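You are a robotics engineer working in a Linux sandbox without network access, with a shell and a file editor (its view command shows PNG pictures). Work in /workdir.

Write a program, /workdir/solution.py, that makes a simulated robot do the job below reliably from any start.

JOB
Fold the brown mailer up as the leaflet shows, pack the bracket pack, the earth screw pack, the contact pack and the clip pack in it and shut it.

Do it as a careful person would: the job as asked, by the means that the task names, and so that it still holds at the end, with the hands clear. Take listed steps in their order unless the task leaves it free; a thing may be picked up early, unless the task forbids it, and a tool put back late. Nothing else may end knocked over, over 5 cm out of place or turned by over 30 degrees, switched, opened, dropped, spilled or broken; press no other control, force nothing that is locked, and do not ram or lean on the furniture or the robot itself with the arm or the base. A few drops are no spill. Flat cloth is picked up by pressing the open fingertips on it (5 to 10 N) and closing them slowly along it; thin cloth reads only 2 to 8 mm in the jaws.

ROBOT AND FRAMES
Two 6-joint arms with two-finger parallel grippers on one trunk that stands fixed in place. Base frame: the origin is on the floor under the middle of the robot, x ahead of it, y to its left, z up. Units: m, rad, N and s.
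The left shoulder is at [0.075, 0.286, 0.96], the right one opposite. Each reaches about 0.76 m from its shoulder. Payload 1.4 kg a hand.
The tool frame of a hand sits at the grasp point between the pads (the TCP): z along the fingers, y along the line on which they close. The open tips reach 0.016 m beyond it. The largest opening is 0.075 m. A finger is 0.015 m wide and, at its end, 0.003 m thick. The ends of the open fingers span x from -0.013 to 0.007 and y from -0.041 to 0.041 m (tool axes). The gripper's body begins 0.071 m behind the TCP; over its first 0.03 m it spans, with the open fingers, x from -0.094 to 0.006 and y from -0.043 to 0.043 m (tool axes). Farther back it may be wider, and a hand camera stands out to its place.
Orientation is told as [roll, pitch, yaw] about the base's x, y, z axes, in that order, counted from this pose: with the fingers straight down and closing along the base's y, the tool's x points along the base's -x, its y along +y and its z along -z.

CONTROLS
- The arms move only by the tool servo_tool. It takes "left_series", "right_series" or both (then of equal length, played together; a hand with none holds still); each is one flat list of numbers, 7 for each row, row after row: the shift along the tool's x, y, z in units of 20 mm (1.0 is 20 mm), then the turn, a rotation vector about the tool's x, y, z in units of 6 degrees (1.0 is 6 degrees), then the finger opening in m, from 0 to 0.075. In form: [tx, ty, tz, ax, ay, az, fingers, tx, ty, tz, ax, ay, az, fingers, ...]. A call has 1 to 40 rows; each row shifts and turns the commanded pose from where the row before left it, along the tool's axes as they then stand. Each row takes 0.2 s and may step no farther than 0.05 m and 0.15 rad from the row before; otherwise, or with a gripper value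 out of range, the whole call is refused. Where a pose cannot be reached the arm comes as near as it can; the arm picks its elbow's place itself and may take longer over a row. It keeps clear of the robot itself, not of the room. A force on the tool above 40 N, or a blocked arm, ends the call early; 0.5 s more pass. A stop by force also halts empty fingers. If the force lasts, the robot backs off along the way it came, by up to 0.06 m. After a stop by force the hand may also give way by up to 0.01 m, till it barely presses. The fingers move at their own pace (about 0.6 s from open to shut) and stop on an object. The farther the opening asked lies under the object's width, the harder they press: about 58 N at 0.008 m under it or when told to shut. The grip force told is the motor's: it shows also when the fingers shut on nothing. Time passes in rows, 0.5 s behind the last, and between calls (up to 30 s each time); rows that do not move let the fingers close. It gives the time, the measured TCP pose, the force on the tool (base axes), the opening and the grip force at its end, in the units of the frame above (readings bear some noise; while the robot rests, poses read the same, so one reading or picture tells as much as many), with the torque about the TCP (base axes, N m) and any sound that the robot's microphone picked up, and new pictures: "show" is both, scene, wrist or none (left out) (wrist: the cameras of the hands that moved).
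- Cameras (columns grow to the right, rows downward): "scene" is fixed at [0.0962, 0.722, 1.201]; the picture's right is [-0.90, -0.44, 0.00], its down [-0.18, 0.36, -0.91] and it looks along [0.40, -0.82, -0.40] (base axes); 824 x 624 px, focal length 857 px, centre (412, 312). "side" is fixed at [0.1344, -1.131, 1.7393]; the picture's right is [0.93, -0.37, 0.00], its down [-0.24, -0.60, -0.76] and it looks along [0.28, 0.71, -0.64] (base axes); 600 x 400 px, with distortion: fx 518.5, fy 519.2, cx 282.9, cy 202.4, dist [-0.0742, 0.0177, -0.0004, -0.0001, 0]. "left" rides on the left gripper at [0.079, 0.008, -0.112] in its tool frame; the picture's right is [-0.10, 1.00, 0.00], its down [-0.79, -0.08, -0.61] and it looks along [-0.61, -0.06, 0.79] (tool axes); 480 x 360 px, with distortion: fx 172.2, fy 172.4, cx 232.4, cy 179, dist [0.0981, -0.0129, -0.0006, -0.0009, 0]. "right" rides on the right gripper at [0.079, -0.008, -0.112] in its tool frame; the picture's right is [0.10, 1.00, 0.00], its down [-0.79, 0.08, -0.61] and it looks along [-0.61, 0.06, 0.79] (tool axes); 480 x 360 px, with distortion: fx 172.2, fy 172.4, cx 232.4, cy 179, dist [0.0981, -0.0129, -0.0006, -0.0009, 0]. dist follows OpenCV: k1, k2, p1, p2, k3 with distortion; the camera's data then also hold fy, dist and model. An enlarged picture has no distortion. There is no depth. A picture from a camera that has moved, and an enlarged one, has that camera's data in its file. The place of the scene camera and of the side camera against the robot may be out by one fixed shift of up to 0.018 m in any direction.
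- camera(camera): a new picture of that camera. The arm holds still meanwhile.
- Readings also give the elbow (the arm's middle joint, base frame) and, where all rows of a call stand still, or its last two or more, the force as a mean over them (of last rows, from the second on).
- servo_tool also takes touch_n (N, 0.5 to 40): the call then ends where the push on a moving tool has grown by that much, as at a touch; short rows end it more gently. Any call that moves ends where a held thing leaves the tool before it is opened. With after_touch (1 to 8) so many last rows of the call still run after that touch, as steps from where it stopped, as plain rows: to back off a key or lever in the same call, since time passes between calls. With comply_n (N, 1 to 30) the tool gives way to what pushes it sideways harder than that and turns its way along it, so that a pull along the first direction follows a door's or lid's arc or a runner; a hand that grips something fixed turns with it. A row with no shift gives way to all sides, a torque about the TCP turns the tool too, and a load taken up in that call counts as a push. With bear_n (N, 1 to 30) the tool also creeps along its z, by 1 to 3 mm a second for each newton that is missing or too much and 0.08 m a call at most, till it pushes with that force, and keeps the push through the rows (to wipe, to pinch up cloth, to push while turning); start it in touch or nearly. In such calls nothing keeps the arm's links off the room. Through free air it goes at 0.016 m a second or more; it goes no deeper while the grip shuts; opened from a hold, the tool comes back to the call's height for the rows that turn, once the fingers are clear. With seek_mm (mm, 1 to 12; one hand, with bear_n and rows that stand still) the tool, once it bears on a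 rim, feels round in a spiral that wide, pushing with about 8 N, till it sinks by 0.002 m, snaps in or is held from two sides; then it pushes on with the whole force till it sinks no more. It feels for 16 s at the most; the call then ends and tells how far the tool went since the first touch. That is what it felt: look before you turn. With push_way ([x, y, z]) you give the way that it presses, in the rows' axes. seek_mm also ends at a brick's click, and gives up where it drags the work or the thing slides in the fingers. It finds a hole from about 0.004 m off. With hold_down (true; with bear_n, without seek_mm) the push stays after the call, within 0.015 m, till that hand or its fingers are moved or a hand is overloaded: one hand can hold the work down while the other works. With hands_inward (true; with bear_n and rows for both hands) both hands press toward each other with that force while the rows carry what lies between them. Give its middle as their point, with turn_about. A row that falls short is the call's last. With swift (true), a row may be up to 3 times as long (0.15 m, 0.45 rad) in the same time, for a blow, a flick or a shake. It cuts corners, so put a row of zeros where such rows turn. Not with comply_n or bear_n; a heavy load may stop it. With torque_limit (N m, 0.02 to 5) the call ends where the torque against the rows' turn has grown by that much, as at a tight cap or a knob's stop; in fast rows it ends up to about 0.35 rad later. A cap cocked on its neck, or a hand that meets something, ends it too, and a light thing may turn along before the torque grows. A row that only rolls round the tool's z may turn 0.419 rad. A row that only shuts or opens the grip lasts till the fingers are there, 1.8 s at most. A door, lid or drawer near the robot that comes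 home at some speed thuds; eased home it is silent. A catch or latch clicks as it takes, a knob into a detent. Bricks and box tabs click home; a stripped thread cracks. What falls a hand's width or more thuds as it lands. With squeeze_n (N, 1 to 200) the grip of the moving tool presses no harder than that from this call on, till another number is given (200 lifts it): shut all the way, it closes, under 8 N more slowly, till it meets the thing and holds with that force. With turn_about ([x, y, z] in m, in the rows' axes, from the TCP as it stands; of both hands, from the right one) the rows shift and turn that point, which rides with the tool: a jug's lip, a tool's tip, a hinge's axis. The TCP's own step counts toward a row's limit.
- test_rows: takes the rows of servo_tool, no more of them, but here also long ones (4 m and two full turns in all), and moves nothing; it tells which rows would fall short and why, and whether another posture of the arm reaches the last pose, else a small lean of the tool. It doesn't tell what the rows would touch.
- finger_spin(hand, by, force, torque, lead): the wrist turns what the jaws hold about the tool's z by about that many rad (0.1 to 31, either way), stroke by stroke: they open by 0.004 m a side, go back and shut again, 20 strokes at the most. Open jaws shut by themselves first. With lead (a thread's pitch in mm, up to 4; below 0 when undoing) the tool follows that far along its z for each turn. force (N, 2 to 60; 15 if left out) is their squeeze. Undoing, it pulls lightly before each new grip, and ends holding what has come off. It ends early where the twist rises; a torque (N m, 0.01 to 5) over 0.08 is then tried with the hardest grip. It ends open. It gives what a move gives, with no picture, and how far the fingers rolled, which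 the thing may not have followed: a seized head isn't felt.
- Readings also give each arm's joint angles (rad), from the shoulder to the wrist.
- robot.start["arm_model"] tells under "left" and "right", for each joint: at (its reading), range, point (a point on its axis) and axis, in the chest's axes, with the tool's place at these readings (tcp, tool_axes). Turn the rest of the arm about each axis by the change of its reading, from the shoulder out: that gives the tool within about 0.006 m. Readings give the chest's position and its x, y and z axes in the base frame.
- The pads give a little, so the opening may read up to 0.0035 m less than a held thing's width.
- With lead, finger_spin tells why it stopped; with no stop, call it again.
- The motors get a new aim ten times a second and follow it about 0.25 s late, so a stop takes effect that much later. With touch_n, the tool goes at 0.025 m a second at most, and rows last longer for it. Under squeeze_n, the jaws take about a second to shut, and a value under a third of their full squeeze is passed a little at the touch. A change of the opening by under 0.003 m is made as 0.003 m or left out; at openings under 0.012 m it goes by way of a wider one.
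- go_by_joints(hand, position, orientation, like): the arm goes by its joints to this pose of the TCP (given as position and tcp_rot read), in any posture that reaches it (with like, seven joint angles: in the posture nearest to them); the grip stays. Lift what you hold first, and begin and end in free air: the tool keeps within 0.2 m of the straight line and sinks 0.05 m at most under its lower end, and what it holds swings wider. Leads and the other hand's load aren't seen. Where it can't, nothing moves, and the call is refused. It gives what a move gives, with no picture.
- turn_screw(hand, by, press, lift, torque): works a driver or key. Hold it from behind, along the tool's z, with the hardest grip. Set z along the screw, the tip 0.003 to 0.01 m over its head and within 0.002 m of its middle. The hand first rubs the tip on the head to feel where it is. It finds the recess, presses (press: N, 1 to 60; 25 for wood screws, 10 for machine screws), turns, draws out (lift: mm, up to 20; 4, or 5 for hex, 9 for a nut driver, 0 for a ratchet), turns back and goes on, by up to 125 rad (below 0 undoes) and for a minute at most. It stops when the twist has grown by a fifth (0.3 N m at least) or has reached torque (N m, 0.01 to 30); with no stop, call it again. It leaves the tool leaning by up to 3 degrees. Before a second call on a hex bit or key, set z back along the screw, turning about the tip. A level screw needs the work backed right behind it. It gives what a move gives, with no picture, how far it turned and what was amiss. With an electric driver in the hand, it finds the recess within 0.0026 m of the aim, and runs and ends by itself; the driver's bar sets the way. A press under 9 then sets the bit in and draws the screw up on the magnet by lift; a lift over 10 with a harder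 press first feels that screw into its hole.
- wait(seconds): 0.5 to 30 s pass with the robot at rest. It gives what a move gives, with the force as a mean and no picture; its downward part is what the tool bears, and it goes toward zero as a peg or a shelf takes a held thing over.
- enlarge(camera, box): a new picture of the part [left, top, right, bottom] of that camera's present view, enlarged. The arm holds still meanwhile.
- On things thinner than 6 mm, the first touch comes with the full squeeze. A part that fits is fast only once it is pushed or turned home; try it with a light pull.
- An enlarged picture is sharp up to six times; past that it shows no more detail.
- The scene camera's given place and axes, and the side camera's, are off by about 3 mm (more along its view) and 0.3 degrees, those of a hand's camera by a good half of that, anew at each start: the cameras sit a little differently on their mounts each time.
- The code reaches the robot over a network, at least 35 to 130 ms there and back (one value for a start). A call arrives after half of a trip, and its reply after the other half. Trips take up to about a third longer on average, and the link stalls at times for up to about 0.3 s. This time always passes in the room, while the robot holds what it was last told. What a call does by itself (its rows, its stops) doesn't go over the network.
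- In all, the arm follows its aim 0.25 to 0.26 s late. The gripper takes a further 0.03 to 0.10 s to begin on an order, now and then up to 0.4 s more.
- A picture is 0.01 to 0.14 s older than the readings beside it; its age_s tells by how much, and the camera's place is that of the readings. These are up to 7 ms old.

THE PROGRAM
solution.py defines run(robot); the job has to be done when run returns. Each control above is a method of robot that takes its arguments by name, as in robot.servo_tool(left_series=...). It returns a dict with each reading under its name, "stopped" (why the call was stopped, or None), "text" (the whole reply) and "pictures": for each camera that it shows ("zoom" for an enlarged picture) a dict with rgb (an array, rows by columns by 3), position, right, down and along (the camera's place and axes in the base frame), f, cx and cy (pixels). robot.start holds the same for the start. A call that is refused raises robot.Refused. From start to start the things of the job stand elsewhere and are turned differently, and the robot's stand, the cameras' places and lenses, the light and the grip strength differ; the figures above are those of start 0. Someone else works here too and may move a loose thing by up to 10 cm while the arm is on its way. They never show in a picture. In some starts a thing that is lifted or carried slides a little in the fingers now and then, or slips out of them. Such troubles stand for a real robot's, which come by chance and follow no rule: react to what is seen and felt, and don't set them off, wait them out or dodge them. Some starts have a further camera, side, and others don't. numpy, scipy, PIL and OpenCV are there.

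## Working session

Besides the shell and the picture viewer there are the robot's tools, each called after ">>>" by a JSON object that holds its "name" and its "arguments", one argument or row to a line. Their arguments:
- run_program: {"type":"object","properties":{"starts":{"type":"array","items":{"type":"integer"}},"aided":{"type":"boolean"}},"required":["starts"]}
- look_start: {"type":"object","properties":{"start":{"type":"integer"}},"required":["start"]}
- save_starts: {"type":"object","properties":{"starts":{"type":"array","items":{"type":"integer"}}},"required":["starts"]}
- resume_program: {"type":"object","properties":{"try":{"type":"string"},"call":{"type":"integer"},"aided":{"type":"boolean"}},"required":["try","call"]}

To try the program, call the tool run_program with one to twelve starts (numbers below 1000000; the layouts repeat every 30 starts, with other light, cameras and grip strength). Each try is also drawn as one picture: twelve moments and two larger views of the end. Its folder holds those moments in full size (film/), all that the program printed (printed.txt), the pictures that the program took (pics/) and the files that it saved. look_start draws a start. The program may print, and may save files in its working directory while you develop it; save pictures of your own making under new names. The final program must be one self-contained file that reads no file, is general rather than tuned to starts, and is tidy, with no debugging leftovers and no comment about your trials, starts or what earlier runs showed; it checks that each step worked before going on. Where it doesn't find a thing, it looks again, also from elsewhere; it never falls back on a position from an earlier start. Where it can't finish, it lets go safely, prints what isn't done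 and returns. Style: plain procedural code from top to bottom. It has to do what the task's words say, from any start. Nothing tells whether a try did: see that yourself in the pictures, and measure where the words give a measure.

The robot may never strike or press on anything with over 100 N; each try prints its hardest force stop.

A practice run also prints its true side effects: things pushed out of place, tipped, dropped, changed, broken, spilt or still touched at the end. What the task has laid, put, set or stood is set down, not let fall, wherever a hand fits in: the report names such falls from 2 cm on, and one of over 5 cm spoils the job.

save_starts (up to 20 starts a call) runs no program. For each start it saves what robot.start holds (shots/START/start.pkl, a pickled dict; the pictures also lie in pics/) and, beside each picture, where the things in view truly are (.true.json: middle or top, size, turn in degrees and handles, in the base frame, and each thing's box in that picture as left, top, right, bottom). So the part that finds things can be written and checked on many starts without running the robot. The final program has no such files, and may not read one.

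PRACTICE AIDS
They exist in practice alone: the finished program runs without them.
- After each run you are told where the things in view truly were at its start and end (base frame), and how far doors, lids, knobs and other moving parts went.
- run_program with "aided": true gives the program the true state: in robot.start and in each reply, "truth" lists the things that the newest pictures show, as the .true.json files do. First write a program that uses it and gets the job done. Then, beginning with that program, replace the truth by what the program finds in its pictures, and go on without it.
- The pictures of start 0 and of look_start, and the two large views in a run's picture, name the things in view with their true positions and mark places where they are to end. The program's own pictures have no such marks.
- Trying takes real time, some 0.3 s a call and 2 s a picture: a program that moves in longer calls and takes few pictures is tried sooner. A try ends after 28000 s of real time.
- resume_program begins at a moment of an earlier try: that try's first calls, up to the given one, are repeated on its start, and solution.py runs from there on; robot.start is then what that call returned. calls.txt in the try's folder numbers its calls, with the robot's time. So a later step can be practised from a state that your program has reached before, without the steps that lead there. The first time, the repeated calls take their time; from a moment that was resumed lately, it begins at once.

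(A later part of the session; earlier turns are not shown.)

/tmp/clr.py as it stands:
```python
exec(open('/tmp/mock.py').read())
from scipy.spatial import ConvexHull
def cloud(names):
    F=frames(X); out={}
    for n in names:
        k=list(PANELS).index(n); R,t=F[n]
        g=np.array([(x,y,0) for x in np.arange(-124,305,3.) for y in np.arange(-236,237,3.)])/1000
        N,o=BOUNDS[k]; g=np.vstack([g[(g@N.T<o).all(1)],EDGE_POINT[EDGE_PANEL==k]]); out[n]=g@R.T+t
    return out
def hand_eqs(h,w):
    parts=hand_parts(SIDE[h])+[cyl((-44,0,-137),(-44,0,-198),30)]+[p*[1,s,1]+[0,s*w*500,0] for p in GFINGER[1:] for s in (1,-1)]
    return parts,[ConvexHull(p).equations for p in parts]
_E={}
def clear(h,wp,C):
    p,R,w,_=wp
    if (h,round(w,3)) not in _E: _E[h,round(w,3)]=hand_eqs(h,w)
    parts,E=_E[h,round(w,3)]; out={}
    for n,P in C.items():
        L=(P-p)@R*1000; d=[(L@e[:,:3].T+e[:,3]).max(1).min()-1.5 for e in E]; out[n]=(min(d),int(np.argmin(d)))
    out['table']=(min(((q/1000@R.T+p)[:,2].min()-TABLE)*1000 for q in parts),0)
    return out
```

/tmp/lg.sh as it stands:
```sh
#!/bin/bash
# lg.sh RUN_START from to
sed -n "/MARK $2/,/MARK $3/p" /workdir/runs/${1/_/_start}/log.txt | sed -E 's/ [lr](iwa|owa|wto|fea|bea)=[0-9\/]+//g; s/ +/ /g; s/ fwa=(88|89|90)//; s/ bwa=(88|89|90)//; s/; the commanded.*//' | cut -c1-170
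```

```bash
cd /workdir && bash /tmp/lg.sh 058_35 pack_all shut_mailer | grep -v "^follow\|^open l \[.* w75\|^[0-9]* [lr] " | cut -c1-200
```

```text
MARK pack_all 493 t=886 | 417 -4 0 a3 t0
 look#69 l OK 0.73 1 moved [-0.4 0.7 -0.4] err [-1. -0. -0.]
grip l [-19.9 99.7 34. ] e [0 0 0] w8.7 li=-12 | 416 -3 0 a3 t0 
 look#70 r OK 0.81 2 moved [-1.8 -2.2 0.9] err [-0. 2. -0.]
behind r [ 98.4 135.4 131.2] e [ 0 -1 -1] w75.0 | 401 22 1 a-15 t0 TIGHT r3:0.56
pinch r [ 74.6 55.3 141. ] e [ 8 -2 3] w15.0 rlwi=26 tfl=51 | 403 24 2 a-14 t1 
open r [ 52.2 72.4 141.9] e [7 0 0] w43.8 li=11 rlwi=22 | 401 23 1 a-16 t0 
open r [ 45. 97.5 143.6] e [ 5 -1 0] w71.2 rlwi=22 | 399 23 1 a-17 t0 
done r [ 40.2 153.1 142.1] e [-2 -1 -3] w75.0 bwa=91 rlwi=22 | 399 23 1 a-17 t0 TIGHT r3:0.54
 look#71 r OK 0.78 6 moved [ 3.5 -3.3 -1.2] err [0. 3. 0.] bwa=87/91 li=7/2 tfl=49/? rlwi=22/22
behind r [ 61.4 138. 137.8] e [1 0 1] w75.0 bwa=91 rlwi=22 | 400 23 1 a-16 t0 TIGHT r3:0.52
pinch r [ 51.1 54.5 134.8] e [ 1 -2 -1] w10.1 li=5 rlwi=172 tfl=51 | 402 24 1 a-15 t0 
open r [ 24.6 70.4 132.8] e [-1 -1 -2] w41.3 li=3 rlwi=123 | 402 24 1 a-15 t0 TIGHT r3:0.57
open r [ 16.8 99.3 130.3] e [-3 -2 -4] w70.8 rlwi=96 | 402 24 1 a-15 t0 TIGHT r3:0.50
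done r [ 18.5 154. 132.3] e [-2 -1 -3] w74.8 rlwi=96 | 402 24 1 a-15 t0 TIGHT r3:0.36
 look#72 r OK 0.77 2 moved [-6.2 0.8 0.2] err [0. 3. 1.] li=5/1 tfl=49/? rlwi=97/96
 look#73 r OK 0.68 2 moved [ 0.7 -0.1 0. ] err [0. 1. 0.] li=4/-1 tfl=49/46
grip r [-18.7 100.4 35.6] e [1 0 1] w8.9 li=7 rlwi=87 tfl=46 | 412 22 0 a-12 t0 TIGHT r3:0.41
 look#74 l OK 0.71 5 moved [-7.8 2.3 0.7] err [-2. -3. -0.] rlwi=97/86
behind l [ 79. 134.9 139.2] e [0 2 2] w74.9 rlwi=86 | 449 -27 1 a4 t0 
pinch l [ 55.5 56.2 137.1] e [5 3 1] w11.8 llwi=169 li=8 tfl=45 | 449 -28 1 a5 t0 
open l [ 23.8 69.9 132.4] e [-2 -3 -3] w44.3 llwi=123 li=8 | 449 -28 0 a5 t0 
open l [ 20.2 96.2 133.1] e [-1 -1 -3] w71.4 llwi=94 rlwi=87 | 449 -28 0 a5 t0 
done l [ 21.5 152.2 133.3] e [-2 0 -3] w75.0 llwi=94 rlwi=87 | 449 -28 0 a5 t0 
 look#75 l OK 0.75 5 moved [-7.2 0.4 -0.6] err [-3. -2. -1.] li=8/8 tfl=46/? llwi=79/94 rlwi=96/87
behind l [ 18.1 115.7 131.5] e [-3 1 -3] w75.0 llwi=94 rlwi=87 | 449 -28 0 a5 t0 
pinch l [ 49.3 53.3 136.9] e [1 1 1] w10.3 llwi=171 li=9 tfl=45 | 449 -28 0 a5 t0 
open l [ 20.6 68.8 130.2] e [-3 -1 -4] w41.1 llwi=125 li=9 | 449 -28 0 a5 t0 
open l [ 16.4 95.9 131.9] e [-1 -1 -1] w71.3 llwi=100 rlwi=87 | 449 -28 0 a5 t0 
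done l [ 22.3 157.8 134.1] e [6 2 2] w75.0 llwi=100 rlwi=87 | 449 -28 0 a5 t0 
 look#76 l OK 0.81 1 moved [-1.4 -0.1 -0.1] err [-2. -2. -1.] li=8/9 tfl=46/? llwi=79/100 rlwi=95/87
behind l [ 20.3 115.2 131.8] e [-1 1 -1] w75.0 llwi=100 rlwi=87 | 449 -28 0 a5 t0 
pinch l [ 49.1 52.6 136.4] e [-1 1 0] w8.4 llwi=172 li=10 tfl=41 | 449 -28 1 a5 t0 
open l [ 19.4 69.9 128.7] e [-3 -1 -5] w43.1 llwi=123 li=10 | 449 -28 0 a5 t0 
open l [ 15.7 96.3 130.1] e [-2 -1 -3] w70.9 llwi=102 rlwi=87 | 450 -28 0 a5 t0 
done l [ 24. 158.3 135.2] e [8 3 4] w75.0 llwi=102 rlwi=87 | 450 -28 0 a5 t0 
 look#77 l OK 0.74 1 moved [-0.6 -0.1 0. ] err [-3. -2. -1.] li=8/10 tfl=43/? llwi=79/102 rlwi=95/87
behind l [ 19.3 114.9 133. ] e [-1 0 -1] w75.0 llwi=102 rlwi=87 | 450 -28 0 a5 t0 
pinch l [ 49.6 51.6 135.8] e [-1 0 0] w8.5 llwi=172 li=10 tfl=39 | 450 -28 1 a5 t0 
open l [ 21.5 69.1 129. ] e [-2 -1 -5] w41.1 llwi=126 li=10 | 450 -28 0 a5 t0 
open l [ 16.1 96.1 129.6] e [-2 -1 -3] w71.1 llwi=103 rlwi=86 | 450 -28 0 a5 t0 
done l [ 18.5 156.6 130.3] e [ 3 1 -2] w75.0 llwi=103 rlwi=86 | 450 -28 0 a5 t0 
 look#78 l OK 0.73 1 moved [-0.3 0.4 0.1] err [-2. -2. -1.] li=8/10 tfl=42/? llwi=106/103 rlwi=94/86
MARK fold_wings 595 t=1095 llwi=103 li=2 rlwi=94 tfl=40 | 459 -26 0 a6 t0
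 look#79 r OK 0.85 3 moved [-12.4 0.9 -0.2] err [-2. -3. -1.] li=8/2
pressed r [ -7.3 103. 60.5] e [-2 0 -5] w10.7 li=2 rlwi=94 tfl=40 | 459 -26 0 a6 t0 
 look#80 l OK 0.79 2 moved [ 1. -2.4 -0.3] err [-2. -0. -1.] li=8/2
astride l [ 72.5 45.5 180.4] e [-3 -1 0] w75.0 llwi=103 li=2 rlwi=94 tfl=40 | 459 -26 0 a6 t0 
lowered l [ -9. 49.1 152.2] e [ 0 -1 -1] w75.0 llwi=103 li=34 rlwi=94 tfl=55 | 457 -25 0 a7 t0 
in l [-18.2 47.6 108.6] e [0 0 0] w46.9 llwi=103 li=54 rlwi=94 tfl=115 | 465 -24 0 a3 t0 STOP stopped in row 2 (left hand): the held thing left the tool
open l [-50.1 58.9 78.4] e [ -7 8 -15] w68.5 llwi=103 rlwi=94 tfl=65 | 466 -24 0 a2 t0 
down l [-32.8 50.6 80.3] e [14 0 0] w68.4 llwi=103 rlwi=94 | 466 -24 0 a2 t0 
press l [-31.8 50.6 76.8] e [15 0 -3] w68.4 llwi=103 rlwi=94 | 466 -24 0 a2 t0 
free l [-37.9 125.6 149.4] e [ 6 0 -1] w68.4 llwi=103 li=51 rlwi=94 | 466 -24 0 a2 t0 
 resync l True [-2. 0. -1.]
 look#81 l OK 0.77 4 moved [-14.5 -5.8 -0. ] err [-4. 0. 1.]/91 bwa=87/91 li=55/51 tfl=53/56
 resync r True [ 6. 2. -0.]
 look#82 r OK 0.86 1 moved [5. 1.7 0.2] err [-4. -3. -1.]/91 bwa=87/91 li=55/51
pressed r [ -6.2 103.2 60.3] e [-1 0 -5] w10.0 bwa=91 fwa=91 li=51 rlwi=94 tfl=56 | 466 -24 0 a2 t0 
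 look#83 l OK 0.77 1 moved [ 0.9 -1.7 0.1] err [-2. -0. 0.]/91 bwa=87/91 li=55/51
pinch l [-51.4 58.5 157.5] e [10 -3 24] w2.7 llwi=103 li=57 rlwi=94 tfl=2 | 469 -25 0 a1 t0 TIGHT l3:0.38
done l [ 38.9 218.9 224.3] e [-1 -1 2] w35.4 fwa=91 llwi=103 li=-5 rlwi=94 | 469 -25 0 a1 t0 
 look#84 l OK 0.83 8 moved [-7.6 -0.9 -0.2] err [-2. -1. -1.] li=-4/-5 tfl=49/?
astride l [ 93.1 43.6 167.4] e [ -3 -2 -10] w75.0 fwa=91 llwi=103 li=-5 rlwi=94 tfl=48 | 469 -24 0 a1 t0 TIGHT l5:0.16
lowered l [-15. 48.9 144.8] e [-4 -2 -7] w75.0 llwi=103 li=41 rlwi=94 tfl=48 | 469 -24 0 a1 t0 
in l [-26.5 51.2 90.9] e [3 0 2] w47.2 llwi=103 rlwi=94 tfl=114 | 473 -24 0 a-1 t0 
open l [-41.9 52.2 87.3] e [ 1 1 -6] w68.3 llwi=103 rlwi=94 tfl=101 | 473 -24 0 a-1 t0 
down l [-33.2 50.8 82.2] e [14 0 2] w68.2 llwi=103 rlwi=94 | 473 -24 0 a-1 t0 
press l [-33.8 51.6 80. ] e [13 0 0] w68.2 llwi=103 rlwi=94 | 473 -24 0 a-1 t0 
free l [-40.8 126.7 147.5] e [ 3 1 -3] w68.2 llwi=103 li=83 rlwi=94 tfl=96 | 473 -24 0 a-1 t0 
 look#85 l OK 0.88 2 moved [-5.3 -4.1 0.4] err [-4. 0. -0.] bwa=87/91 li=86/83 tfl=79/96
MARK shut_mailer 689 t=1246 llwi=103 rlwi=94 | 473 -24 0 a-1 t0
```

```bash
cd /workdir && for s in 35 36 40 28; do echo == $s; bash /tmp/lg.sh 058_$s pack_all fold_wings | sed -n 2,12p | cut -c1-150; done; cat /tmp/m15.py
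```

```text
== 35
 look#69 l OK 0.73 1 moved [-0.4 0.7 -0.4] err [-1. -0. -0.]
grip l [-19.9 99.7 34. ] e [0 0 0] w8.7 li=-12 | 416 -3 0 a3 t0 
 look#70 r OK 0.81 2 moved [-1.8 -2.2 0.9] err [-0. 2. -0.]
behind r [ 98.4 135.4 131.2] e [ 0 -1 -1] w75.0 | 401 22 1 a-15 t0 TIGHT r3:0.56
36 r [ 50.2 129. 133.3] e [-3 -3 -6] w74.8 rlwi=20 | 401 22 2 a-16 t1 
78 r [ 46.4 104.5 143.3] e [ 6 -4 0] w74.8 rlwi=49 | 402 22 4 a-15 t2 
120 r [ 66.5 73. 148. ] e [17 -2 5] w49.2 li=2 rlwi=26 | 404 23 2 a-14 t1 
162 r [ 72.4 57.1 140.4] e [ 8 -3 2] w18.0 rlwi=26 tfl=51 | 403 24 2 a-14 t1 
pinch r [ 74.6 55.3 141. ] e [ 8 -2 3] w15.0 rlwi=26 tfl=51 | 403 24 2 a-14 t1 
open r [ 52.2 72.4 141.9] e [7 0 0] w43.8 li=11 rlwi=22 | 401 23 1 a-16 t0 
open r [ 45. 97.5 143.6] e [ 5 -1 0] w71.2 rlwi=22 | 399 23 1 a-17 t0 
== 36
 look#71 l OK 0.77 1 moved [ 0.3 0.2 -0.6] err [-6. 1. -0.]
grip l [-20.3 99. 34.5] e [ 0 -1 0] w8.6 li=-14 | 420 -4 1 a3 t0 
 look#72 r OK 0.80 2 moved [-4.3 -1.7 0.7] err [-4. 3. 0.]
behind r [102. 135.8 131. ] e [ 2 -1 1] w74.9 | 406 20 0 a-15 t0 TIGHT r3:0.58
36 r [ 53.7 129.6 131.9] e [-2 -3 -8] w74.9 rlwi=19 | 405 20 2 a-16 t1 
78 r [ 51.6 105.6 142.9] e [ 8 -6 -1] w74.9 rlwi=41 | 407 21 3 a-15 t2 
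120 r [ 69.2 73.1 149.4] e [17 -2 6] w49.4 rlwi=25 | 408 21 2 a-15 t1 
162 r [ 74.9 56.7 141.6] e [ 8 -3 3] w18.5 rlwi=25 tfl=53 | 408 21 2 a-15 t1 
pinch r [ 79.1 54.7 141.6] e [ 8 -1 4] w12.2 li=-2 rlwi=24 tfl=53 | 408 21 2 a-15 t1 
open r [ 54. 72.4 141.7] e [ 6 0 -1] w43.9 li=12 rlwi=19 | 407 21 1 a-15 t0 
open r [ 49.1 95.7 145. ] e [6 1 1] w71.8 rlwi=18 | 406 21 1 a-16 t0 
== 40
 look#68 l OK 0.69 5 moved [ 0. 0.7 -0.9] err [ 1. 3. -0.]
grip l [-20.6 99.3 33.5] e [-1 -1 -1] w8.7 li=-14 | 415 -5 0 a5 t0 
 look#69 r OK 0.85 4 moved [-3.1 -4.4 1.6] err [ 2. 5. -0.]
behind r [ 97.8 135.5 129.7] e [-2 -1 -1] w75.0 | 401 20 1 a-15 t0 TIGHT r3:0.58
36 r [ 53.9 129.7 133.9] e [-2 -4 -7] w74.7 rlwi=19 | 400 20 3 a-16 t1 
78 r [ 41.6 103. 141.5] e [-1 -2 -3] w75.0 rlwi=71 | 400 20 4 a-16 t2 
120 r [ 56. 75.9 141.9] e [ 4 -5 -3] w50.8 li=-18 rlwi=125 | 400 20 4 a-16 t2 
162 r [ 62.9 56.8 138.3] e [-2 -3 -1] w21.1 li=-16 rlwi=156 tfl=52 | 401 20 2 a-16 t1 
pinch r [ 68.5 55.8 137.5] e [-2 -2 -1] w12.7 li=-14 rlwi=167 tfl=52 | 401 20 2 a-16 t1 
open r [ 44.2 73.2 139.9] e [-3 -1 -4] w45.0 li=-16 rlwi=122 | 401 20 1 a-16 t0 
open r [ 43. 98.3 143.3] e [ 0 -1 -2] w71.0 li=-15 rlwi=94 | 401 20 1 a-16 t0 
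== 28
 look#77 l OK 0.76 2 moved [ 1.8 0.8 -0.4] err [ 2. -0. 0.]
grip l [-20.8 99.7 33.6] e [-1 0 -1] w8.7 li=-11 | 420 -3 1 a3 t0 
 look#78 r OK 0.80 1 moved [-5.8 -1.8 0.4] err [3. 2. 0.]
behind r [ 96.9 133. 133. ] e [2 0 1] w75.0 | 400 21 0 a-15 t0 TIGHT r3:0.58
36 r [ 49.7 128.4 132.7] e [-1 -2 -7] w74.7 rlwi=22 | 400 21 2 a-16 t1 
78 r [ 37.8 102.7 138.4] e [ 0 -2 -5] w75.0 rlwi=72 | 400 21 3 a-15 t1 
120 r [ 51.9 74.2 140.6] e [ 5 -3 -3] w51.2 li=-11 rlwi=124 | 402 22 3 a-15 t1 
162 r [ 58.5 56.7 135.9] e [-1 -3 -3] w24.5 li=-11 rlwi=151 tfl=51 | 403 22 1 a-14 t0 
pinch r [ 66.7 55.5 135.1] e [ 1 -2 -3] w13.3 li=-8 rlwi=166 tfl=51 | 403 22 1 a-14 t0 
open r [ 41.4 72. 139.1] e [-1 1 -3] w45.0 li=-10 rlwi=119 | 403 22 0 a-14 t0 
open r [ 37.8 97.8 139.6] e [-1 -1 -4] w71.0 li=-10 rlwi=93 | 403 22 0 a-14 t0 
exec(open('/tmp/clr.py').read())
F={'front wall':89,'back wall':89,'lid':50,'tuck flap':45,'left lid wing':97,'right lid wing':97,'left outer wall':90,'left wall top':85,'left inner wall':95}
h='left'
for lid,deg in ((55,40),(50,45),(30,45)):
  reset(.15,(.425,-.03,2),dict(F,lid=lid,**{'tuck flap':deg})); C=cloud(['lid','tuck flap','left lid wing','left outer wall','front wall'])
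  print(lid,deg)
  for th in (185,170,155,140,20,5):
    row=[]
    for sl in (18,0,-18):
        R = box_axes() @ ry(-th) @ rz(-sl * SIDE[h]) @ rx(-90 * SIDE[h]) @ DOWN
        W=[spot(h, on_panel(h, 'tuck flap', (276, y, 0), {}), R, .05) for y in (150,62)]
        q=ARM[h]['home']; o=[]
        for w in W:
            q,sh=motor_for(h,*w[:2],q); lo,hi=ARM[h]['range'].T; m=np.minimum(q-lo,hi-q); o.append('J%d %.2f s%.0f'%(m.argmin()+1,m.min(),sh*1e3))
        c=clear(h,W[1],C); k=min(c,key=c.get)
        row.append(' '.join(o)+' %s %.0f room %.0f'%(k[-4:],c[k][0],1e3*room(W[1],np.zeros((1,3)))))
    print(th,' | '.join(row))
```

```bash
cd /workdir && grep -h STOP runs/058_*/log.txt | sed -E 's/\[.*STOP/STOP/' | cut -c1-140 | sort | uniq -c | sort -rn | head -30; echo; bash /tmp/lg.sh 058_37 fold_tuck pack_all | cut -c1-150 | sed -n 1,60p
```

```text
      7 pinch l STOP stopped in row 1 (left hand): the held thing left the tool; the commanded pose is now the measured one
      6 pinch r STOP stopped in row 1 (right hand): the held thing left the tool; the commanded pose is now the measured one
      5 40 l STOP stopped in row 1 (left hand): the held thing left the tool; the commanded pose is now the measured one
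      2 level l STOP stopped in row 10 (left hand): the arm was blocked; the commanded pose is now the measured one
      1 pressed r STOP stopped in row 8 (right hand): the held thing left the tool; the commanded pose is now the measured one
      1 pinch r STOP stopped in row 1 (right hand): the held thing left the tool; the commanded pose is now the measured one SOUND heard: click, cli
      1 pinch l STOP stopped in row 8 (left hand): the held thing left the tool; the commanded pose is now the measured one
      1 pinch l STOP stopped in row 4 (left hand): the held thing left the tool; the commanded pose is now the measured one
      1 pinch l STOP stopped in row 1 (left hand): the held thing left the tool; the commanded pose is now the measured one SOUND heard: click, clic
      1 open l STOP stopped in row 1 (left hand): the held thing left the tool; the commanded pose is now the measured one TIGHT l4:0.01
      1 open l STOP stopped in row 1 (left hand): the held thing left the tool; the commanded pose is now the measured one
      1 lifted l STOP stopped in row 7 (left hand): the force on the tool passed its limit at 47 N (the readings are from after the stop); the comma
      1 in l STOP stopped in row 2 (left hand): the held thing left the tool; the commanded pose is now the measured one
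      1 ease r STOP stopped in row 2 (right hand): the force on the tool passed its limit at 43 N (the readings are from after the stop); the comman
      1 earth screw pack (180, -22, 0) 1.01 STOP stopped in row 6 (left hand): the held thing left the tool; the commanded pose is now the measured 
      1 40 l STOP stopped in row 1 (left hand): the held thing left the tool; the commanded pose is now the measured one TIGHT l4:0.08
      1 24 l STOP stopped in row 4 (left hand): the force on the tool passed its limit at 40 N (the readings are from after the stop); the commanded

MARK fold_tuck 397 t=706 li=-12 tfl=53 | 421 -1 0 a5 t0
 look#54 l OK 0.82 2 moved [-0. 0.8 0.3] err [-3. -3. -0.]
 packed bracket pack False (array([-42., 469., 12.]), 'yaw -5', 0)
 look#55 l OK 0.75 17 moved [ 2.1 -1. 1.2] err [-4. -2. -0.]
 pack bracket pack 1.01 [ 0.334 0.458 180.272] err [-3. -2.] 0
bracket pack (180, -12, 0) 1.01 [ 0.0038 -0.0023 0.2722] l [-63.9 471.3 101.1] e [-2 2 -1] w60.0 | 421 -1 0 a5 t0 
lifted l [-42.8 465. 43. ] e [ 1 -1 -1] w39.0 | 421 -1 0 a5 t0 
down l [32.3 -0.8 24.8] e [ 2 -1 3] w39.0 li=-12 | 421 -1 0 a5 t0 TIGHT l3:0.45
 look#56 l OK 0.82 1 moved [-1. 0.6 -0.7] err [-4. -2. -0.]
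 packed bracket pack True (array([33., 1., 15.]), 'yaw -90', 0)
 packed bracket pack True (array([33., 1., 15.]), 'yaw -90', 0)
 look#57 l OK 0.81 1 moved [ 0.1 -0. -0.1] err [-4. -2. -0.]
 packed earth screw pack False (array([ -9., 350., 9.]), 'yaw -37', 0)
 look#58 l OK 0.70 10 moved [ 2.2 -1. 1.1] err [-5. -2. -0.]
 pack earth screw pack 1.01 [ 0.377 0.343 -32.28 ] err [-2. -2.] -0
earth screw pack (0, -22, 0) 1.01 [ 0.0068 -0.0095 -0.0498] l [-35.7 373.8 92.4] e [0 0 0] w60.0 | 421 -1 0 a5 t0 
lifted l [-11.9 345.9 38.1] e [-2 -2 -1] w39.5 | 421 -1 0 a5 t0 
down l [-3.8 31.6 59. ] e [ 15 -17 51] w39.3 li=-12 tfl=53 | 461 -90 0 a10 t0 
 look#59 l FAILED 0.46 0 moved [-0.5 0.3 -0.8] err [-36. 80. -11.]
 look#60 l OK 0.67 0 moved [35. 97.7 0.1] err [-6. -0. 1.]
 packed earth screw pack False (array([ 17., 124., 9.]), 'yaw -1', 0)
 look#61 l OK 0.65 5 moved [-1.1 -1.6 0.2] err [-6. 1. 1.]
 pack earth screw pack 1.01 [ 0.423 0.042 10.85 ] err [-4. 1.] -5
 packed earth screw pack False (array([ 17., 123., 9.]), 'yaw -1', 0)
 look#62 l OK 0.63 1 moved [-0.7 0.3 -0.6] err [-6. 1. 1.]
 pack earth screw pack 1.01 [ 0.423 0.038 17.013] err [-4. -3.] 1
earth screw pack (270, -40, 12) 1.01 [ 0.0005 -0.0042 6.1637] l [ 1.6 175.8 74.4] e [-4 4 -8] w75.0 li=-12 tfl=53 | 452 -83 0 a16 t0 
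lifted l [ 9.8 117.1 44.1] e [-2 -4 2] w55.3 li=-12 tfl=53 | 454 -93 0 a16 t0 
down l [ 99.1 404.3 14.1] e [ 4 -7 6] w55.3 | 454 -93 0 a16 t0 
 packed earth screw pack False (array([103., 411., 9.]), 'yaw -20', 0)
 look#63 l FAILED 0.40 9 moved [0.3 0.1 0.1] err [-8. 11. 1.]
 pack earth screw pack 1.01 [ 0.425 0.341 176.317] err [-3. -1.] -1
earth screw pack (180, -22, 0) 1.01 [ 0.005 0.0008 -3.6831] l [ 74.1 420.2 87.7] e [ 5 1 -4] w60.0 | 454 -93 0 a16 t0 
lifted l [ 94.1 411.9 35.5] e [-5 1 -3] w39.3 | 454 -93 0 a16 t0 
down l [-17.3 43.3 12. ] e [ 2 -5 4] w39.3 li=-12 | 450 -88 0 a14 t0 
 look#64 l OK 0.81 3 moved [1.4 3.3 0.1] err [-4. -4. 0.]
 packed earth screw pack True (array([-11., 56., 12.]), 'yaw 1', 0)
 packed earth screw pack True (array([-11., 56., 12.]), 'yaw 1', 0)
 look#65 r OK 0.83 1 moved [ 1.7 -2.2 0.7] err [-5. -2. -0.]
 packed contact pack False (array([ -60., -301., 10.]), 'yaw -71', 0)
 look#66 r FAILED 0.00 0 moved [-0. 0. -0.3] err [-5. -2. -0.]
 pack contact pack 1.01 [ 0.442 -0.398 122.875] err [-7. -4.] 1
contact pack (180, -22, 0) 1.01 [-0.008 -0.0044 2.427 ] r [-68. 274.8 93.5] e [-1 0 0] w56.0 li=-12 | 446 -85 0 a13 t0 TIGHT l4:0.12
lifted r [-68.7 302.5 37.8] e [-1 0 -3] w35.5 li=-12 | 446 -85 0 a13 t0 
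down r [-20.6 0.9 13.4] e [-1 0 4] w35.2 | 446 -85 0 a13 t0 
 look#67 r OK 0.81 1 moved [-1.9 0.2 0.3] err [-4. -2. -0.]
 packed contact pack True (array([-20., -2., 13.]), 'yaw 0', 0)
 packed contact pack True (array([-20., -2., 13.]), 'yaw 0', 0)
 look#68 r OK 0.83 1 moved [-0.1 -0.1 0.1] err [-3. -2. -0.]
 packed clip pack True (array([ 45., -293., 9.]), 'yaw 16', 0)
MARK pack_all 506 t=908 li=-12 tfl=53 | 446 -85 0 a13 t0
```

```bash
cd /workdir && grep -n -B6 -A3 "passed its limit\|was blocked" runs/058_*/log.txt | sed -E 's/runs\/058_start//; s/\/log.txt//; s/ [lr](iwa|owa|wto|fea|bea)=[0-9\/]+//g; s/ +/ /g; s/; the commanded.*//; s/\(the read.*//' | cut -c1-190
```

```text
15-235-180 r [-18.5 58. 69.2] e [-6 4 -1] w56.7 fwa=88 | 415 -12 2 a-2 t2 
15-236-215 r [-17.8 62. 44. ] e [-5 0 -2] w52.8 fwa=88 | 415 -12 2 a-2 t1 
15-237-237 r [-15.5 71.4 29.8] e [-3 -1 -3] w42.4 fwa=88 | 415 -12 2 a-2 t1 
15-238-248 r [-15.2 80.1 24.5] e [-3 -3 -2] w34.6 fwa=88 | 415 -12 2 a-2 t1 
15-239-pinch r [-14.1 100.5 22.3] e [-1 -1 -3] w8.3 fwa=89 | 415 -10 3 a-1 t2 STOP stopped in row 1 (right hand): the held thing left the tool
15-240-stroke r [-14.7 100.7 17.2] e [-3 -1 0] w9.6 fwa=87 | 415 -10 1 a-1 t0 SOUND heard: click, click
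15:241:ease r [-21.6 103. 5.2] e [0 0 0] w19.5 fwa=88 | 414 -10 2 a-2 t1 STOP stopped in row 2 (right hand): the force on the tool passed its limit at 43 N 
15-242-open r [ -8.3 96.9 116.2] e [3 3 4] w29.6 fwa=88 | 414 -10 2 a-2 t1 
15-243- resync r True [-3. 4. 3.]
15-244-pressed r [ -9. 103.7 58.5] e [-4 -1 -7] w10.4 fwa=88 | 413 -10 1 a-2 t0 
--
22-32-MARK prepare 62 t=115 | 455 11 1 a16 t0
22-33- look#17 l OK 0.81 3 moved [ 0.7 1.9 -0.5] err [-2. 3. -0.] 
22-34-above l [-52.5 64.1 13.9] e [ 0 -1 1] w75.0 | 455 11 1 a16 t0 SHORT 10 TIGHT l4:0.16 r3:0.35 r4:0.11
22-35-squeeze l [-62. 70.3 3.2] e [-6 6 0] w67.6 | 452 10 1 a16 t0 
22-36-6 l [-60.5 70.5 3. ] e [-8 4 0] w67.0 fwa=9 | 452 10 1 a16 t0 
22-37-15 l [-56.9 68.2 6.2] e [-5 2 2] w66.5 fwa=19 | 452 10 0 a16 t0 
22:38:24 l [-63.7 65.6 7.9] e [0 0 0] w58.4 fwa=7 | 453 10 1 a16 t0 STOP stopped in row 4 (left hand): the force on the tool passed its limit at 40 N 
22-39-open l [-62.6 66.7 6.4] e [-8 1 2] w72.7 fwa=7 | 453 10 1 a16 t0 
22-40- resync l True [-2. 2. 1.]
22-41-done l [-55.7 66.2 92.8] e [-2 1 1] w73.3 fwa=7 | 453 10 1 a16 t0 
--
31-110-grip r [-63.7 0.9 18.7] e [ 1 -1 -1] w2.2 fwa=80 | 412 0 1 a15 t0 TIGHT l4:0.12
31-111- look#30 l OK 0.96 1 moved [-1.7 -1.7 0.1] err [ 6. -2. -1.] 
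31-112-tilt r [-37.9 55.1 148.9] e [ 2 -9 -8] w2.2 bwa=3 fwa=76 liwa=-2 lowa=-26 lwto=-3 | 423 -48 114 a18 t31 
31-113-beside l [276. 90.1 120.2] e [3 1 2] w74.0 bwa=2 fwa=78 lowa=-10 | 416 -44 118 a17 t32 
31-114-in l [276.2 36.1 111.9] e [ 7 -2 21] w74.2 bwa=2 fwa=79 lowa=-10 | 417 -45 119 a17 t32 TIGHT l3:0.57
31-115-fork l [278.6 34.8 111.8] e [ 8 -1 17] w24.1 bwa=2 fwa=79 lowa=-10 | 416 -46 119 a17 t32 TIGHT l3:0.53
31:116:level l [221.1 65.2 85.4] e [0 0 0] w24.1 fwa=81 | 388 -12 4 a22 t2 STOP stopped in row 10 (left hand): the arm was blocked
31-117-free l [222.7 64.4 87.9] e [ 2 -1 2] w24.1 fwa=81 lowa=-3 | 388 -12 2 a22 t1 
31-118- resync r True [ 0. -0. 0.]
31-119-hold r [ 8.1 -24.9 4.5] e [-4 0 -4] w0.0 fwa=81 | 389 -11 0 a21 t0 
--
31-130-grip r [-65. -0.3 18.1] e [-1 0 -2] w2.2 fwa=80 lowa=-2 | 387 -12 2 a22 t1 TIGHT l4:0.12
31-131- look#33 l OK 0.93 2 moved [2.4 0.8 0. ] err [ 7. -2. -1.] 
31-132-tilt r [-36.1 53.2 150. ] e [ 4 -7 -7] w2.2 bwa=3 fwa=76 lowa=-30 lwto=-2 | 420 -44 117 a18 t32 
31-133-beside l [275.8 91.3 124.7] e [3 2 7] w75.1 bwa=2 fwa=78 lowa=-12 | 413 -42 120 a18 t33 
31-134-in l [275.9 33.1 105.5] e [ 6 -5 14] w75.1 bwa=2 fwa=78 lowa=-12 | 413 -42 120 a18 t33 
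31-135-fork l [275.2 33.8 100.9] e [ 4 -2 6] w24.5 fwa=79 lowa=-12 | 413 -42 121 a18 t33 TIGHT l3:0.57
31:136:level l [218.1 70. 73.6] e [0 0 0] w24.5 fwa=90 llwi=3 lowa=-4 li=2 | 385 -13 14 a21 t10 STOP stopped in row 10 (left hand): the arm was blocked
31-137-free l [220.8 68.6 76.3] e [ 3 -1 3] w24.5 fwa=80 llwi=3 lowa=-9 li=2 | 386 -14 18 a21 t12 
31-138- resync r True [ 0. 0. -0.]
31-139-hold r [ 4.5 -25.9 2.9] e [-6 -1 -8] w0.0 bwa=20 fwa=80 llwi=9 li=9 | 392 -10 0 a20 t0 
--
36-237-MARK fold_tuck 413 t=760 bwa=89 fwa=89 li=-14 tfl=53 | 422 -5 0 a4 t0
36-238- look#57 l OK 0.87 2 moved [-1. 2.4 0.3] err [-4. 1. 0.] li=-11/-14
36-239- packed bracket pack False (array([ 37., 376., 12.]), 'yaw -32', 0)
36-240- look#58 l OK 0.78 8 moved [ 3.2 -1.1 0.1] err [-5. 1. 0.]
36-241- pack bracket pack 1.01 [ 0.423 0.375 -27.433] err [-5. 2.] 1
36-242-bracket pack (0, -12, 0) 1.01 [-0.0057 -0.0022 1.2915] l [ 28.7 388.7 101.8] e [0 2 1] w60.0 | 422 -5 0 a4 t0 
36:243:lifted l [ 28.8 374.7 40. ] e [-5 -2 -4] w15.1 | 422 -5 0 a4 t0 STOP stopped in row 7 (left hand): the force on the tool passed its limit at 47 N 
36-244- resync l True [-0. 1. -3.]
36-245- look#59 l OK 0.83 3 moved [ 0.3 -0.2 0. ] err [-5. 2. 0.]
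36-246- pack bracket pack 0.84 [ 0.43 0.289 -19.484] err [-3. -0.] 1
```

```bash
cd /workdir && for s in 15 22 28 31 35 36 37 38 40 42 43 44; do echo == $s; sed -n "/MARK fold_front_wall/,/MARK forked/p" runs/058_start$s/log.txt | grep "^tilt\|^beside\|^in \|^fork\|^level\|look.* l " | sed -E 's/ +/ /g; s/; the commanded.*//; s/ fwa=[0-9]+//' | cut -c1-130 | head -7; done
```

```text
== 15
 look#34 l OK 0.95 1 moved [ 2.7 2.6 -0.2] err [-5. 6. 0.] 
tilt r [-35.2 54.8 152.4] e [ 5 -9 -5] w2.3 bwa=3 liwa=-2 lowa=-30 lwto=-4 | 390 -60 118 a17 t32 
beside l [268.9 91. 116.3] e [-4 2 -1] w73.1 bwa=3 lowa=-12 li=2 | 382 -58 121 a16 t33 
in l [264.2 38. 90.9] e [-5 0 0] w73.1 bwa=3 lowa=-12 li=2 | 382 -58 121 a16 t33 
fork l [269.8 35.6 96.7] e [-1 -1 3] w23.9 bwa=3 lowa=-12 li=2 | 382 -58 122 a16 t33 
level l [235.7 63. 93.6] e [ 1 1 -4] w23.9 bwa=2 lowa=-3 li=2 | 345 -31 17 a21 t14 
 look#35 l OK 0.80 7 moved [ -3.7 -16.7 0.5] err [0. 5. 0.] bwa=61/? li=4/? lowa=0/-3
== 22
 look#28 l OK 0.95 1 moved [ 3.9 3.3 -0.2] err [-3. 2. -0.] 
tilt r [-35.9 53.6 151.2] e [ 4 -8 -6] w2.3 bwa=3 liwa=-2 lowa=-30 lwto=-3 | 430 -59 116 a19 t32 
beside l [271.9 88.7 122.6] e [ 0 -1 5] w75.0 bwa=2 lowa=-12 li=2 rowa=2 | 421 -57 120 a18 t33 
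in l [266.2 37. 92.5] e [-3 -1 2] w75.0 bwa=2 lowa=-12 li=2 rowa=2 | 421 -57 120 a18 t33 
fork l [270.9 35.1 95.5] e [ 0 -1 1] w24.0 bwa=2 lowa=-12 li=2 rowa=2 | 421 -56 120 a18 t33 
level l [231.3 64.9 83.1] e [ -4 3 -14] w24.1 bwa=2 lowa=-7 li=2 | 393 -31 14 a23 t12 
 look#29 l OK 0.82 4 moved [-3.5 -8. 0.5] err [1. 0. 0.] bwa=61/? li=4/? lowa=-0/-4
== 28
 look#36 l OK 0.97 1 moved [0.3 0.9 0.1] err [ 1. 2. -1.] 
tilt r [-33.3 54. 152.6] e [ 7 -8 -5] w2.2 bwa=3 liwa=-2 lowa=-29 lwto=-3 | 432 -52 117 a18 t31 
beside l [269.3 91.6 114.3] e [-3 2 -3] w74.7 bwa=2 lowa=-12 | 423 -50 120 a17 t32 
in l [268.4 38.2 93.4] e [-1 0 3] w74.7 bwa=2 lowa=-12 | 423 -49 120 a17 t33 
fork l [273. 36.1 97.8] e [2 0 3] w23.9 bwa=2 lowa=-12 | 424 -49 121 a17 t32 
level l [234.9 62.5 92.5] e [ 0 1 -5] w23.9 bwa=2 lowa=-2 li=2 | 389 -24 17 a22 t14 
 look#37 l OK 0.83 3 moved [-4.3 -9.6 0.3] err [5. 0. 0.] bwa=62/? li=3/? lowa=-0/-3
== 31
 look#30 l OK 0.96 1 moved [-1.7 -1.7 0.1] err [ 6. -2. -1.] 
tilt r [-37.9 55.1 148.9] e [ 2 -9 -8] w2.2 bwa=3 liwa=-2 lowa=-26 lwto=-3 | 423 -48 114 a18 t31 
beside l [276. 90.1 120.2] e [3 1 2] w74.0 bwa=2 lowa=-10 | 416 -44 118 a17 t32 
in l [276.2 36.1 111.9] e [ 7 -2 21] w74.2 bwa=2 lowa=-10 | 417 -45 119 a17 t32 TIGHT l3:0.57
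fork l [278.6 34.8 111.8] e [ 8 -1 17] w24.1 bwa=2 lowa=-10 | 416 -46 119 a17 t32 TIGHT l3:0.53
level l [221.1 65.2 85.4] e [0 0 0] w24.1 | 388 -12 4 a22 t2 STOP stopped in row 10 (left hand): the arm was blocked
 look#31 l OK 0.87 3 moved [-2.5 -5. 0.2] err [ 9. -2. -0.] bwa=-3/? li=4/?
== 35
 look#28 l OK 0.92 0 moved [1.6 0.3 0.2] err [-5. 1. -0.] 
tilt r [-36.5 53.4 150.9] e [ 5 -7 -6] w2.3 bwa=3 liwa=-2 lowa=-28 lwto=-4 | 433 -54 115 a18 t31 
beside l [272.9 91.9 118.5] e [0 3 1] w75.0 bwa=2 lowa=-11 li=2 | 425 -52 119 a17 t32 
in l [264.6 38. 89.8] e [-4 0 -1] w75.0 bwa=2 lowa=-11 li=2 | 425 -52 119 a17 t32 
fork l [267.6 36.9 91.2] e [-3 1 -3] w24.0 bwa=2 lowa=-11 li=2 | 425 -52 119 a17 t32 
level l [233.9 63.7 86.1] e [ -1 2 -11] w24.1 bwa=2 lowa=-2 li=2 | 390 -24 15 a22 t13 
 look#29 l OK 0.83 3 moved [ 1.9 -6.8 0.5] err [-1. -0. 0.] bwa=62/? li=2/? lowa=-0/-3
== 36
 look#28 l OK 0.94 1 moved [ 3.8 0.1 -0. ] err [-7. 2. -1.] 
tilt r [-35.3 52.5 152.8] e [ 5 -7 -4] w2.4 bwa=3 lowa=-28 lwto=-2 | 431 -52 118 a18 t32 
beside l [266.6 94.3 109.1] e [-6 5 -9] w74.9 bwa=3 lowa=-11 li=2 | 423 -48 123 a17 t33 
in l [267.8 38.2 94.3] e [-1 0 4] w74.9 bwa=3 lowa=-11 li=2 | 423 -48 123 a17 t33 
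fork l [270.7 37. 97.6] e [0 1 3] w24.0 bwa=3 lowa=-11 li=2 | 423 -48 123 a17 t33 
level l [232.7 65. 85. ] e [ -2 3 -13] w24.0 bwa=2 lowa=-2 li=2 | 390 -24 15 a22 t12 
 look#29 l OK 0.83 4 moved [-2.6 -8.8 0.9] err [-4. 0. -0.] bwa=62/? li=2/? lowa=-0/-3
== 37
 look#25 l OK 0.93 1 moved [0.8 0.8 0.6] err [-8. -1. -1.] 
tilt r [-35.8 53.1 151.8] e [ 5 -7 -5] w2.2 bwa=3 liwa=-2 lowa=-31 lwto=-3 | 437 -50 117 a18 t32 
beside l [270.6 89.8 118.3] e [-2 0 0] w75.0 bwa=2 lowa=-13 li=2 | 429 -47 121 a18 t33 
in l [263.9 37.9 91.1] e [-5 0 0] w75.0 bwa=2 lowa=-13 li=2 | 429 -47 122 a18 t33 
fork l [270.2 35.5 96.8] e [ 0 -1 2] w24.5 bwa=2 lowa=-13 li=2 | 429 -47 122 a18 t33 
level l [234.4 64.2 87. ] e [ 0 2 -11] w24.5 bwa=2 lowa=-2 li=2 | 394 -21 16 a22 t13 
 look#26 l OK 0.87 6 moved [ -2.8 -13.3 0.2] err [-2. -4. -0.] bwa=62/? li=2/? lowa=-0/-4
== 38
 look#32 l OK 0.92 1 moved [ 4.2 -1.2 0.3] err [-7. 4. 1.] 
tilt r [-34.5 54.1 152.8] e [ 6 -8 -4] w2.2 bwa=3 lowa=-30 lwto=-2 | 433 -53 118 a18 t32 
beside l [268.6 92.4 114.7] e [-4 3 -3] w74.5 bwa=2 lowa=-12 li=2 | 424 -51 122 a17 t33 
in l [267. 37. 94.] e [-2 -1 3] w74.5 bwa=2 lowa=-12 li=2 | 424 -51 123 a17 t33 
fork l [270.8 35.3 97.6] e [ 0 -1 3] w24.1 bwa=2 lowa=-12 li=2 | 424 -51 123 a17 t33 
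level l [234.7 63.1 86.5] e [ 0 1 -11] w24.1 bwa=2 lowa=-2 li=2 | 388 -25 15 a22 t13 
 look#33 l OK 0.86 9 moved [ -1.7 -15.5 1.1] err [-4. 2. 0.] bwa=62/? li=2/? lowa=-0/-4
== 40
 look#26 l OK 0.93 0 moved [ 1.8 -0.5 -0.1] err [-1. 4. -0.] 
tilt r [-34.4 53.7 150.2] e [ 6 -8 -7] w2.2 bwa=3 liwa=-2 lowa=-29 lwto=-4 | 435 -54 115 a18 t31 
beside l [268.1 91.5 115.1] e [-4 2 -3] w72.8 bwa=2 lowa=-11 | 426 -52 119 a17 t32 
in l [265.5 37.2 92. ] e [-3 -1 1] w72.8 bwa=2 lowa=-11 | 426 -52 119 a17 t32 
fork l [269.7 35.3 97.5] e [-1 -1 3] w24.2 bwa=2 lowa=-11 | 426 -51 120 a17 t32 
level l [234.2 61.2 93.4] e [-1 -1 -5] w24.5 bwa=2 lowa=-7 li=2 | 390 -25 17 a22 t15 
 look#27 l OK 0.85 4 moved [ -0.7 -10.8 -0.3] err [3. 2. 0.] bwa=62/? li=2/? lowa=-0/-3
== 42
 look#30 l OK 0.95 0 moved [-3.4 2.9 0.3] err [-1. -9. -2.] 
tilt r [-34.3 54.9 151.3] e [ 6 -9 -6] w2.4 bwa=3 liwa=-2 lowa=-28 lwto=-4 | 436 -45 115 a19 t31 
beside l [271.7 92.6 117. ] e [-1 3 -1] w74.6 bwa=2 lowa=-11 | 428 -42 120 a18 t32 
in l [267.1 38.5 90. ] e [-2 0 -1] w74.6 bwa=2 lowa=-11 | 428 -42 120 a18 t32 
fork l [271.6 36.2 94. ] e [1 0 0] w23.8 bwa=2 lowa=-11 | 428 -42 120 a18 t32 
level l [234.4 63.6 89.2] e [ 0 2 -8] w23.8 bwa=2 lowa=-6 li=2 | 391 -19 15 a23 t14 
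 look#31 l OK 0.86 4 moved [-4.3 -9.2 0.4] err [ 3. -11. -2.] bwa=62/? li=2/? lowa=-0/-3
== 43
 look#36 l OK 0.95 2 moved [1.6 0.6 0.3] err [-3. 2. -1.] 
tilt r [-35.1 52.3 150.2] e [ 5 -6 -7] w2.3 bwa=3 lowa=-30 lwto=-3 | 430 -51 116 a18 t31 
beside l [277.9 89.9 128.6] e [ 5 1 11] w74.9 bwa=2 lowa=-12 | 421 -49 120 a18 t33 
in l [267.9 38.3 93.7] e [-1 0 3] w74.9 bwa=2 lowa=-12 | 421 -49 120 a18 t33 TIGHT l3:0.58
fork l [269.9 37.5 93.1] e [-1 1 -1] w24.4 bwa=2 lowa=-12 | 421 -49 120 a18 t33 TIGHT l3:0.55
level l [228.8 66.5 82.8] e [ -6 5 -15] w24.4 lowa=-4 | 390 -22 16 a23 t12 
 look#37 l OK 0.79 3 moved [-1. -5.4 -0.1] err [ 1. -1. -1.] bwa=66/? li=2/? lowa=-0/-4
== 44
 look#26 l OK 0.92 0 moved [1.7 0.2 0.3] err [-6. -2. -0.] 
tilt r [-32.6 53.5 152.7] e [ 8 -8 -4] w2.2 bwa=3 lowa=-30 lwto=-3 | 439 -48 119 a19 t32 
beside l [270.3 91.8 116.8] e [-3 2 -1] w74.2 bwa=2 lowa=-12 | 431 -45 123 a18 t33 
in l [264.3 38. 90. ] e [-5 0 -1] w74.2 bwa=2 lowa=-12 | 431 -45 123 a18 t33 
fork l [269.7 35.6 95.1] e [-1 -1 1] w24.1 bwa=2 lowa=-12 | 431 -45 123 a18 t33 
level l [234.9 62.9 92.2] e [ 0 1 -6] w24.2 bwa=2 lowa=-4 li=2 | 396 -19 19 a23 t14 
 look#27 l OK 0.84 8 moved [ -1.2 -14.5 0.8] err [-4. -3. -1.] bwa=61/? li=2/? lowa=-0/-3
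```

```bash
cd /workdir && grep -H "front 0" runs/058_start*/log.txt | tr '\n' ' ' | sed 's/runs\/058_start//g; s/\/log.txt://g'; echo; sed -n 104,150p runs/058_start31/log.txt | sed -E 's/ +/ /g; s/; the commanded.*//' | cut -c1-160; ls runs/058_start31 runs/058_start31/film; sed -n 150,175p runs/058_start31/calls.txt | cut -c1-150
```

```text
15  front 0.148 15  front 0.140 22  front 0.300 22  front 0.300 28  front 0.244 28  front 0.244 31  front 0.260 31  front 0.252 35  front 0.244 35  front 0.244 36  front 0.196 36  front 0.200 37  front 0.240 37  front 0.240 38  front 0.240 38  front 0.240 40  front 0.292 40  front 0.292 42  front 0.296 42  front 0.284 43  front 0.208 43  front 0.196 44  front 0.196 44  front 0.200 
done l [-23.5 60.5 90.3] e [-1 -1 -1] w74.0 fwa=81 | 412 0 1 a15 t0 
 look#28 l OK 0.85 4 moved [ 0.6 -0.1 0.4] err [ 8. -2. -0.] fwa=81/81
MARK front 172 t=309 fwa=81 | 412 0 1 a15 t0
MARK fold_front_wall 172 t=309 fwa=81 | 412 0 1 a15 t0
 resync r True [ 2. -1. -0.]
 look#29 r OK 0.85 5 moved [-0.1 0.4 -0.4] err [ 8. -3. -0.] 
grip r [-63.7 0.9 18.7] e [ 1 -1 -1] w2.2 fwa=80 | 412 0 1 a15 t0 TIGHT l4:0.12
 look#30 l OK 0.96 1 moved [-1.7 -1.7 0.1] err [ 6. -2. -1.] 
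tilt r [-37.9 55.1 148.9] e [ 2 -9 -8] w2.2 bwa=3 fwa=76 liwa=-2 lowa=-26 lwto=-3 | 423 -48 114 a18 t31 
beside l [276. 90.1 120.2] e [3 1 2] w74.0 bwa=2 fwa=78 lowa=-10 | 416 -44 118 a17 t32 
in l [276.2 36.1 111.9] e [ 7 -2 21] w74.2 bwa=2 fwa=79 lowa=-10 | 417 -45 119 a17 t32 TIGHT l3:0.57
fork l [278.6 34.8 111.8] e [ 8 -1 17] w24.1 bwa=2 fwa=79 lowa=-10 | 416 -46 119 a17 t32 TIGHT l3:0.53
level l [221.1 65.2 85.4] e [0 0 0] w24.1 fwa=81 | 388 -12 4 a22 t2 STOP stopped in row 10 (left hand): the arm was blocked
free l [222.7 64.4 87.9] e [ 2 -1 2] w24.1 fwa=81 lowa=-3 | 388 -12 2 a22 t1 
 resync r True [ 0. -0. 0.]
hold r [ 8.1 -24.9 4.5] e [-4 0 -4] w0.0 fwa=81 | 389 -11 0 a21 t0 
55 l [174.4 61.5 172.5] e [1 0 7] w24.1 fwa=81 | 389 -11 0 a21 t0 
92 l [ 52.3 61.2 205. ] e [-2 -1 5] w24.1 fwa=81 | 389 -11 0 a21 t0 
hold r [-34. 204.8 1.1] e [-5 0 -4] w48.4 | 389 -11 2 a21 t1 
90 l [ 63.3 59.6 205.7] e [ 2 -2 6] w24.1 fwa=81 lowa=-2 | 389 -11 2 a21 t1 
120 l [-35.2 61.8 174.6] e [1 0 1] w24.1 fwa=81 lowa=-2 | 389 -11 2 a21 t1 
142 l [-88.1 67.6 119. ] e [ 4 6 -5] w24.1 fwa=81 lowa=-2 | 389 -11 2 a21 t1 
back l [117.5 65.8 199.9] e [5 4 6] w75.1 fwa=81 | 389 -11 2 a21 t1 
 resync l True [-5. 3. -4.]
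 look#31 l OK 0.87 3 moved [-2.5 -5. 0.2] err [ 9. -2. -0.] bwa=-3/? li=4/?
 look#32 r OK 0.84 6 moved [ 2.2 -1.7 -0.1] err [ 7. -2. -0.] 
grip r [-65. -0.3 18.1] e [-1 0 -2] w2.2 fwa=80 lowa=-2 | 387 -12 2 a22 t1 TIGHT l4:0.12
 look#33 l OK 0.93 2 moved [2.4 0.8 0. ] err [ 7. -2. -1.] 
tilt r [-36.1 53.2 150. ] e [ 4 -7 -7] w2.2 bwa=3 fwa=76 lowa=-30 lwto=-2 | 420 -44 117 a18 t32 
beside l [275.8 91.3 124.7] e [3 2 7] w75.1 bwa=2 fwa=78 lowa=-12 rowa=2 | 413 -42 120 a18 t33 
in l [275.9 33.1 105.5] e [ 6 -5 14] w75.1 bwa=2 fwa=78 lowa=-12 rowa=2 | 413 -42 120 a18 t33 
fork l [275.2 33.8 100.9] e [ 4 -2 6] w24.5 fwa=79 lowa=-12 | 413 -42 121 a18 t33 TIGHT l3:0.57
level l [218.1 70. 73.6] e [0 0 0] w24.5 fwa=90 llwi=3 lowa=-4 li=2 | 385 -13 14 a21 t10 STOP stopped in row 10 (left hand): the arm was blocked
free l [220.8 68.6 76.3] e [ 3 -1 3] w24.5 fwa=80 llwi=3 lowa=-9 li=2 rowa=2 | 386 -14 18 a21 t12 
 resync r True [ 0. 0. -0.]
hold r [ 4.5 -25.9 2.9] e [-6 -1 -8] w0.0 bwa=20 fwa=80 llwi=9 li=9 | 392 -10 0 a20 t0 
55 l [179.6 62.2 151.8] e [ 6 0 -13] w24.5 bwa=47 fwa=80 li=10 | 392 -10 0 a20 t0 
92 l [ 59.4 60.2 195.5] e [ 5 -2 -4] w24.5 bwa=85 fwa=80 li=9 | 392 -10 0 a20 t0 
hold r [-36. 203.1 0.6] e [-5 1 -4] w48.4 bwa=47 li=2 | 388 -12 3 a21 t1 
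90 l [ 66.3 62.1 194.3] e [ 5 0 -5] w24.5 li=6 | 388 -12 7 a21 t2 
120 l [-30.3 62. 170.6] e [ 6 0 -3] w24.5 li=7 | 388 -12 3 a21 t1 
142 l [-87. 66.7 123.8] e [ 5 5 -1] w24.5 li=8 | 388 -12 1 a21 t0 TIGHT l3:0.58
back l [119. 60.8 196.3] e [ 7 -1 3] w75.1 bwa=66 | 389 -12 2 a21 t1 
 resync l True [-8. 3. -6.]
 look#34 l OK 0.85 2 moved [-6.3 1.2 0.2] err [ 9. -3. -1.] bwa=62/? li=3/?
MARK forked 262 t=476 fwa=80 | 389 -12 2 a21 t1
behind l [123.3 64.3 66.8] e [ 3 -1 6] w0.0 bwa=62 | 389 -12 2 a21 t1 TIGHT l3:0.60
runs/058_start31:
calls.txt
film
film.png
log.txt
marks.pkl
pics
printed.txt
shots.pkl
solution.py

runs/058_start31/film:
00_0s.png
01_52s.png
02_89s.png
03_141s.png
04_203s.png
05_319s.png
06_439s.png
07_636s.png
08_745s.png
09_920s.png
10_1075s.png
11_1297s.png
150 273.5 s servo_tool
151 274.3 s go_by_joints
152 275.7 s servo_tool
153 277.7 s servo_tool
154 277.8 s camera
155 280.6 s servo_tool
156 280.7 s camera
157 282.6 s servo_tool
158 284.8 s servo_tool
159 286.2 s servo_tool
160 288.2 s servo_tool
161 289.6 s servo_tool
162 291.0 s servo_tool
163 292.4 s servo_tool
164 293.8 s servo_tool
165 295.1 s servo_tool
166 295.9 s servo_tool
167 299.5 s wait
168 303.1 s servo_tool
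169 305.5 s servo_tool
170 307.3 s servo_tool
171 309.3 s servo_tool
172 309.4 s camera
173 313.0 s servo_tool
174 314.7 s servo_tool
175 315.5 s go_by_joints
```

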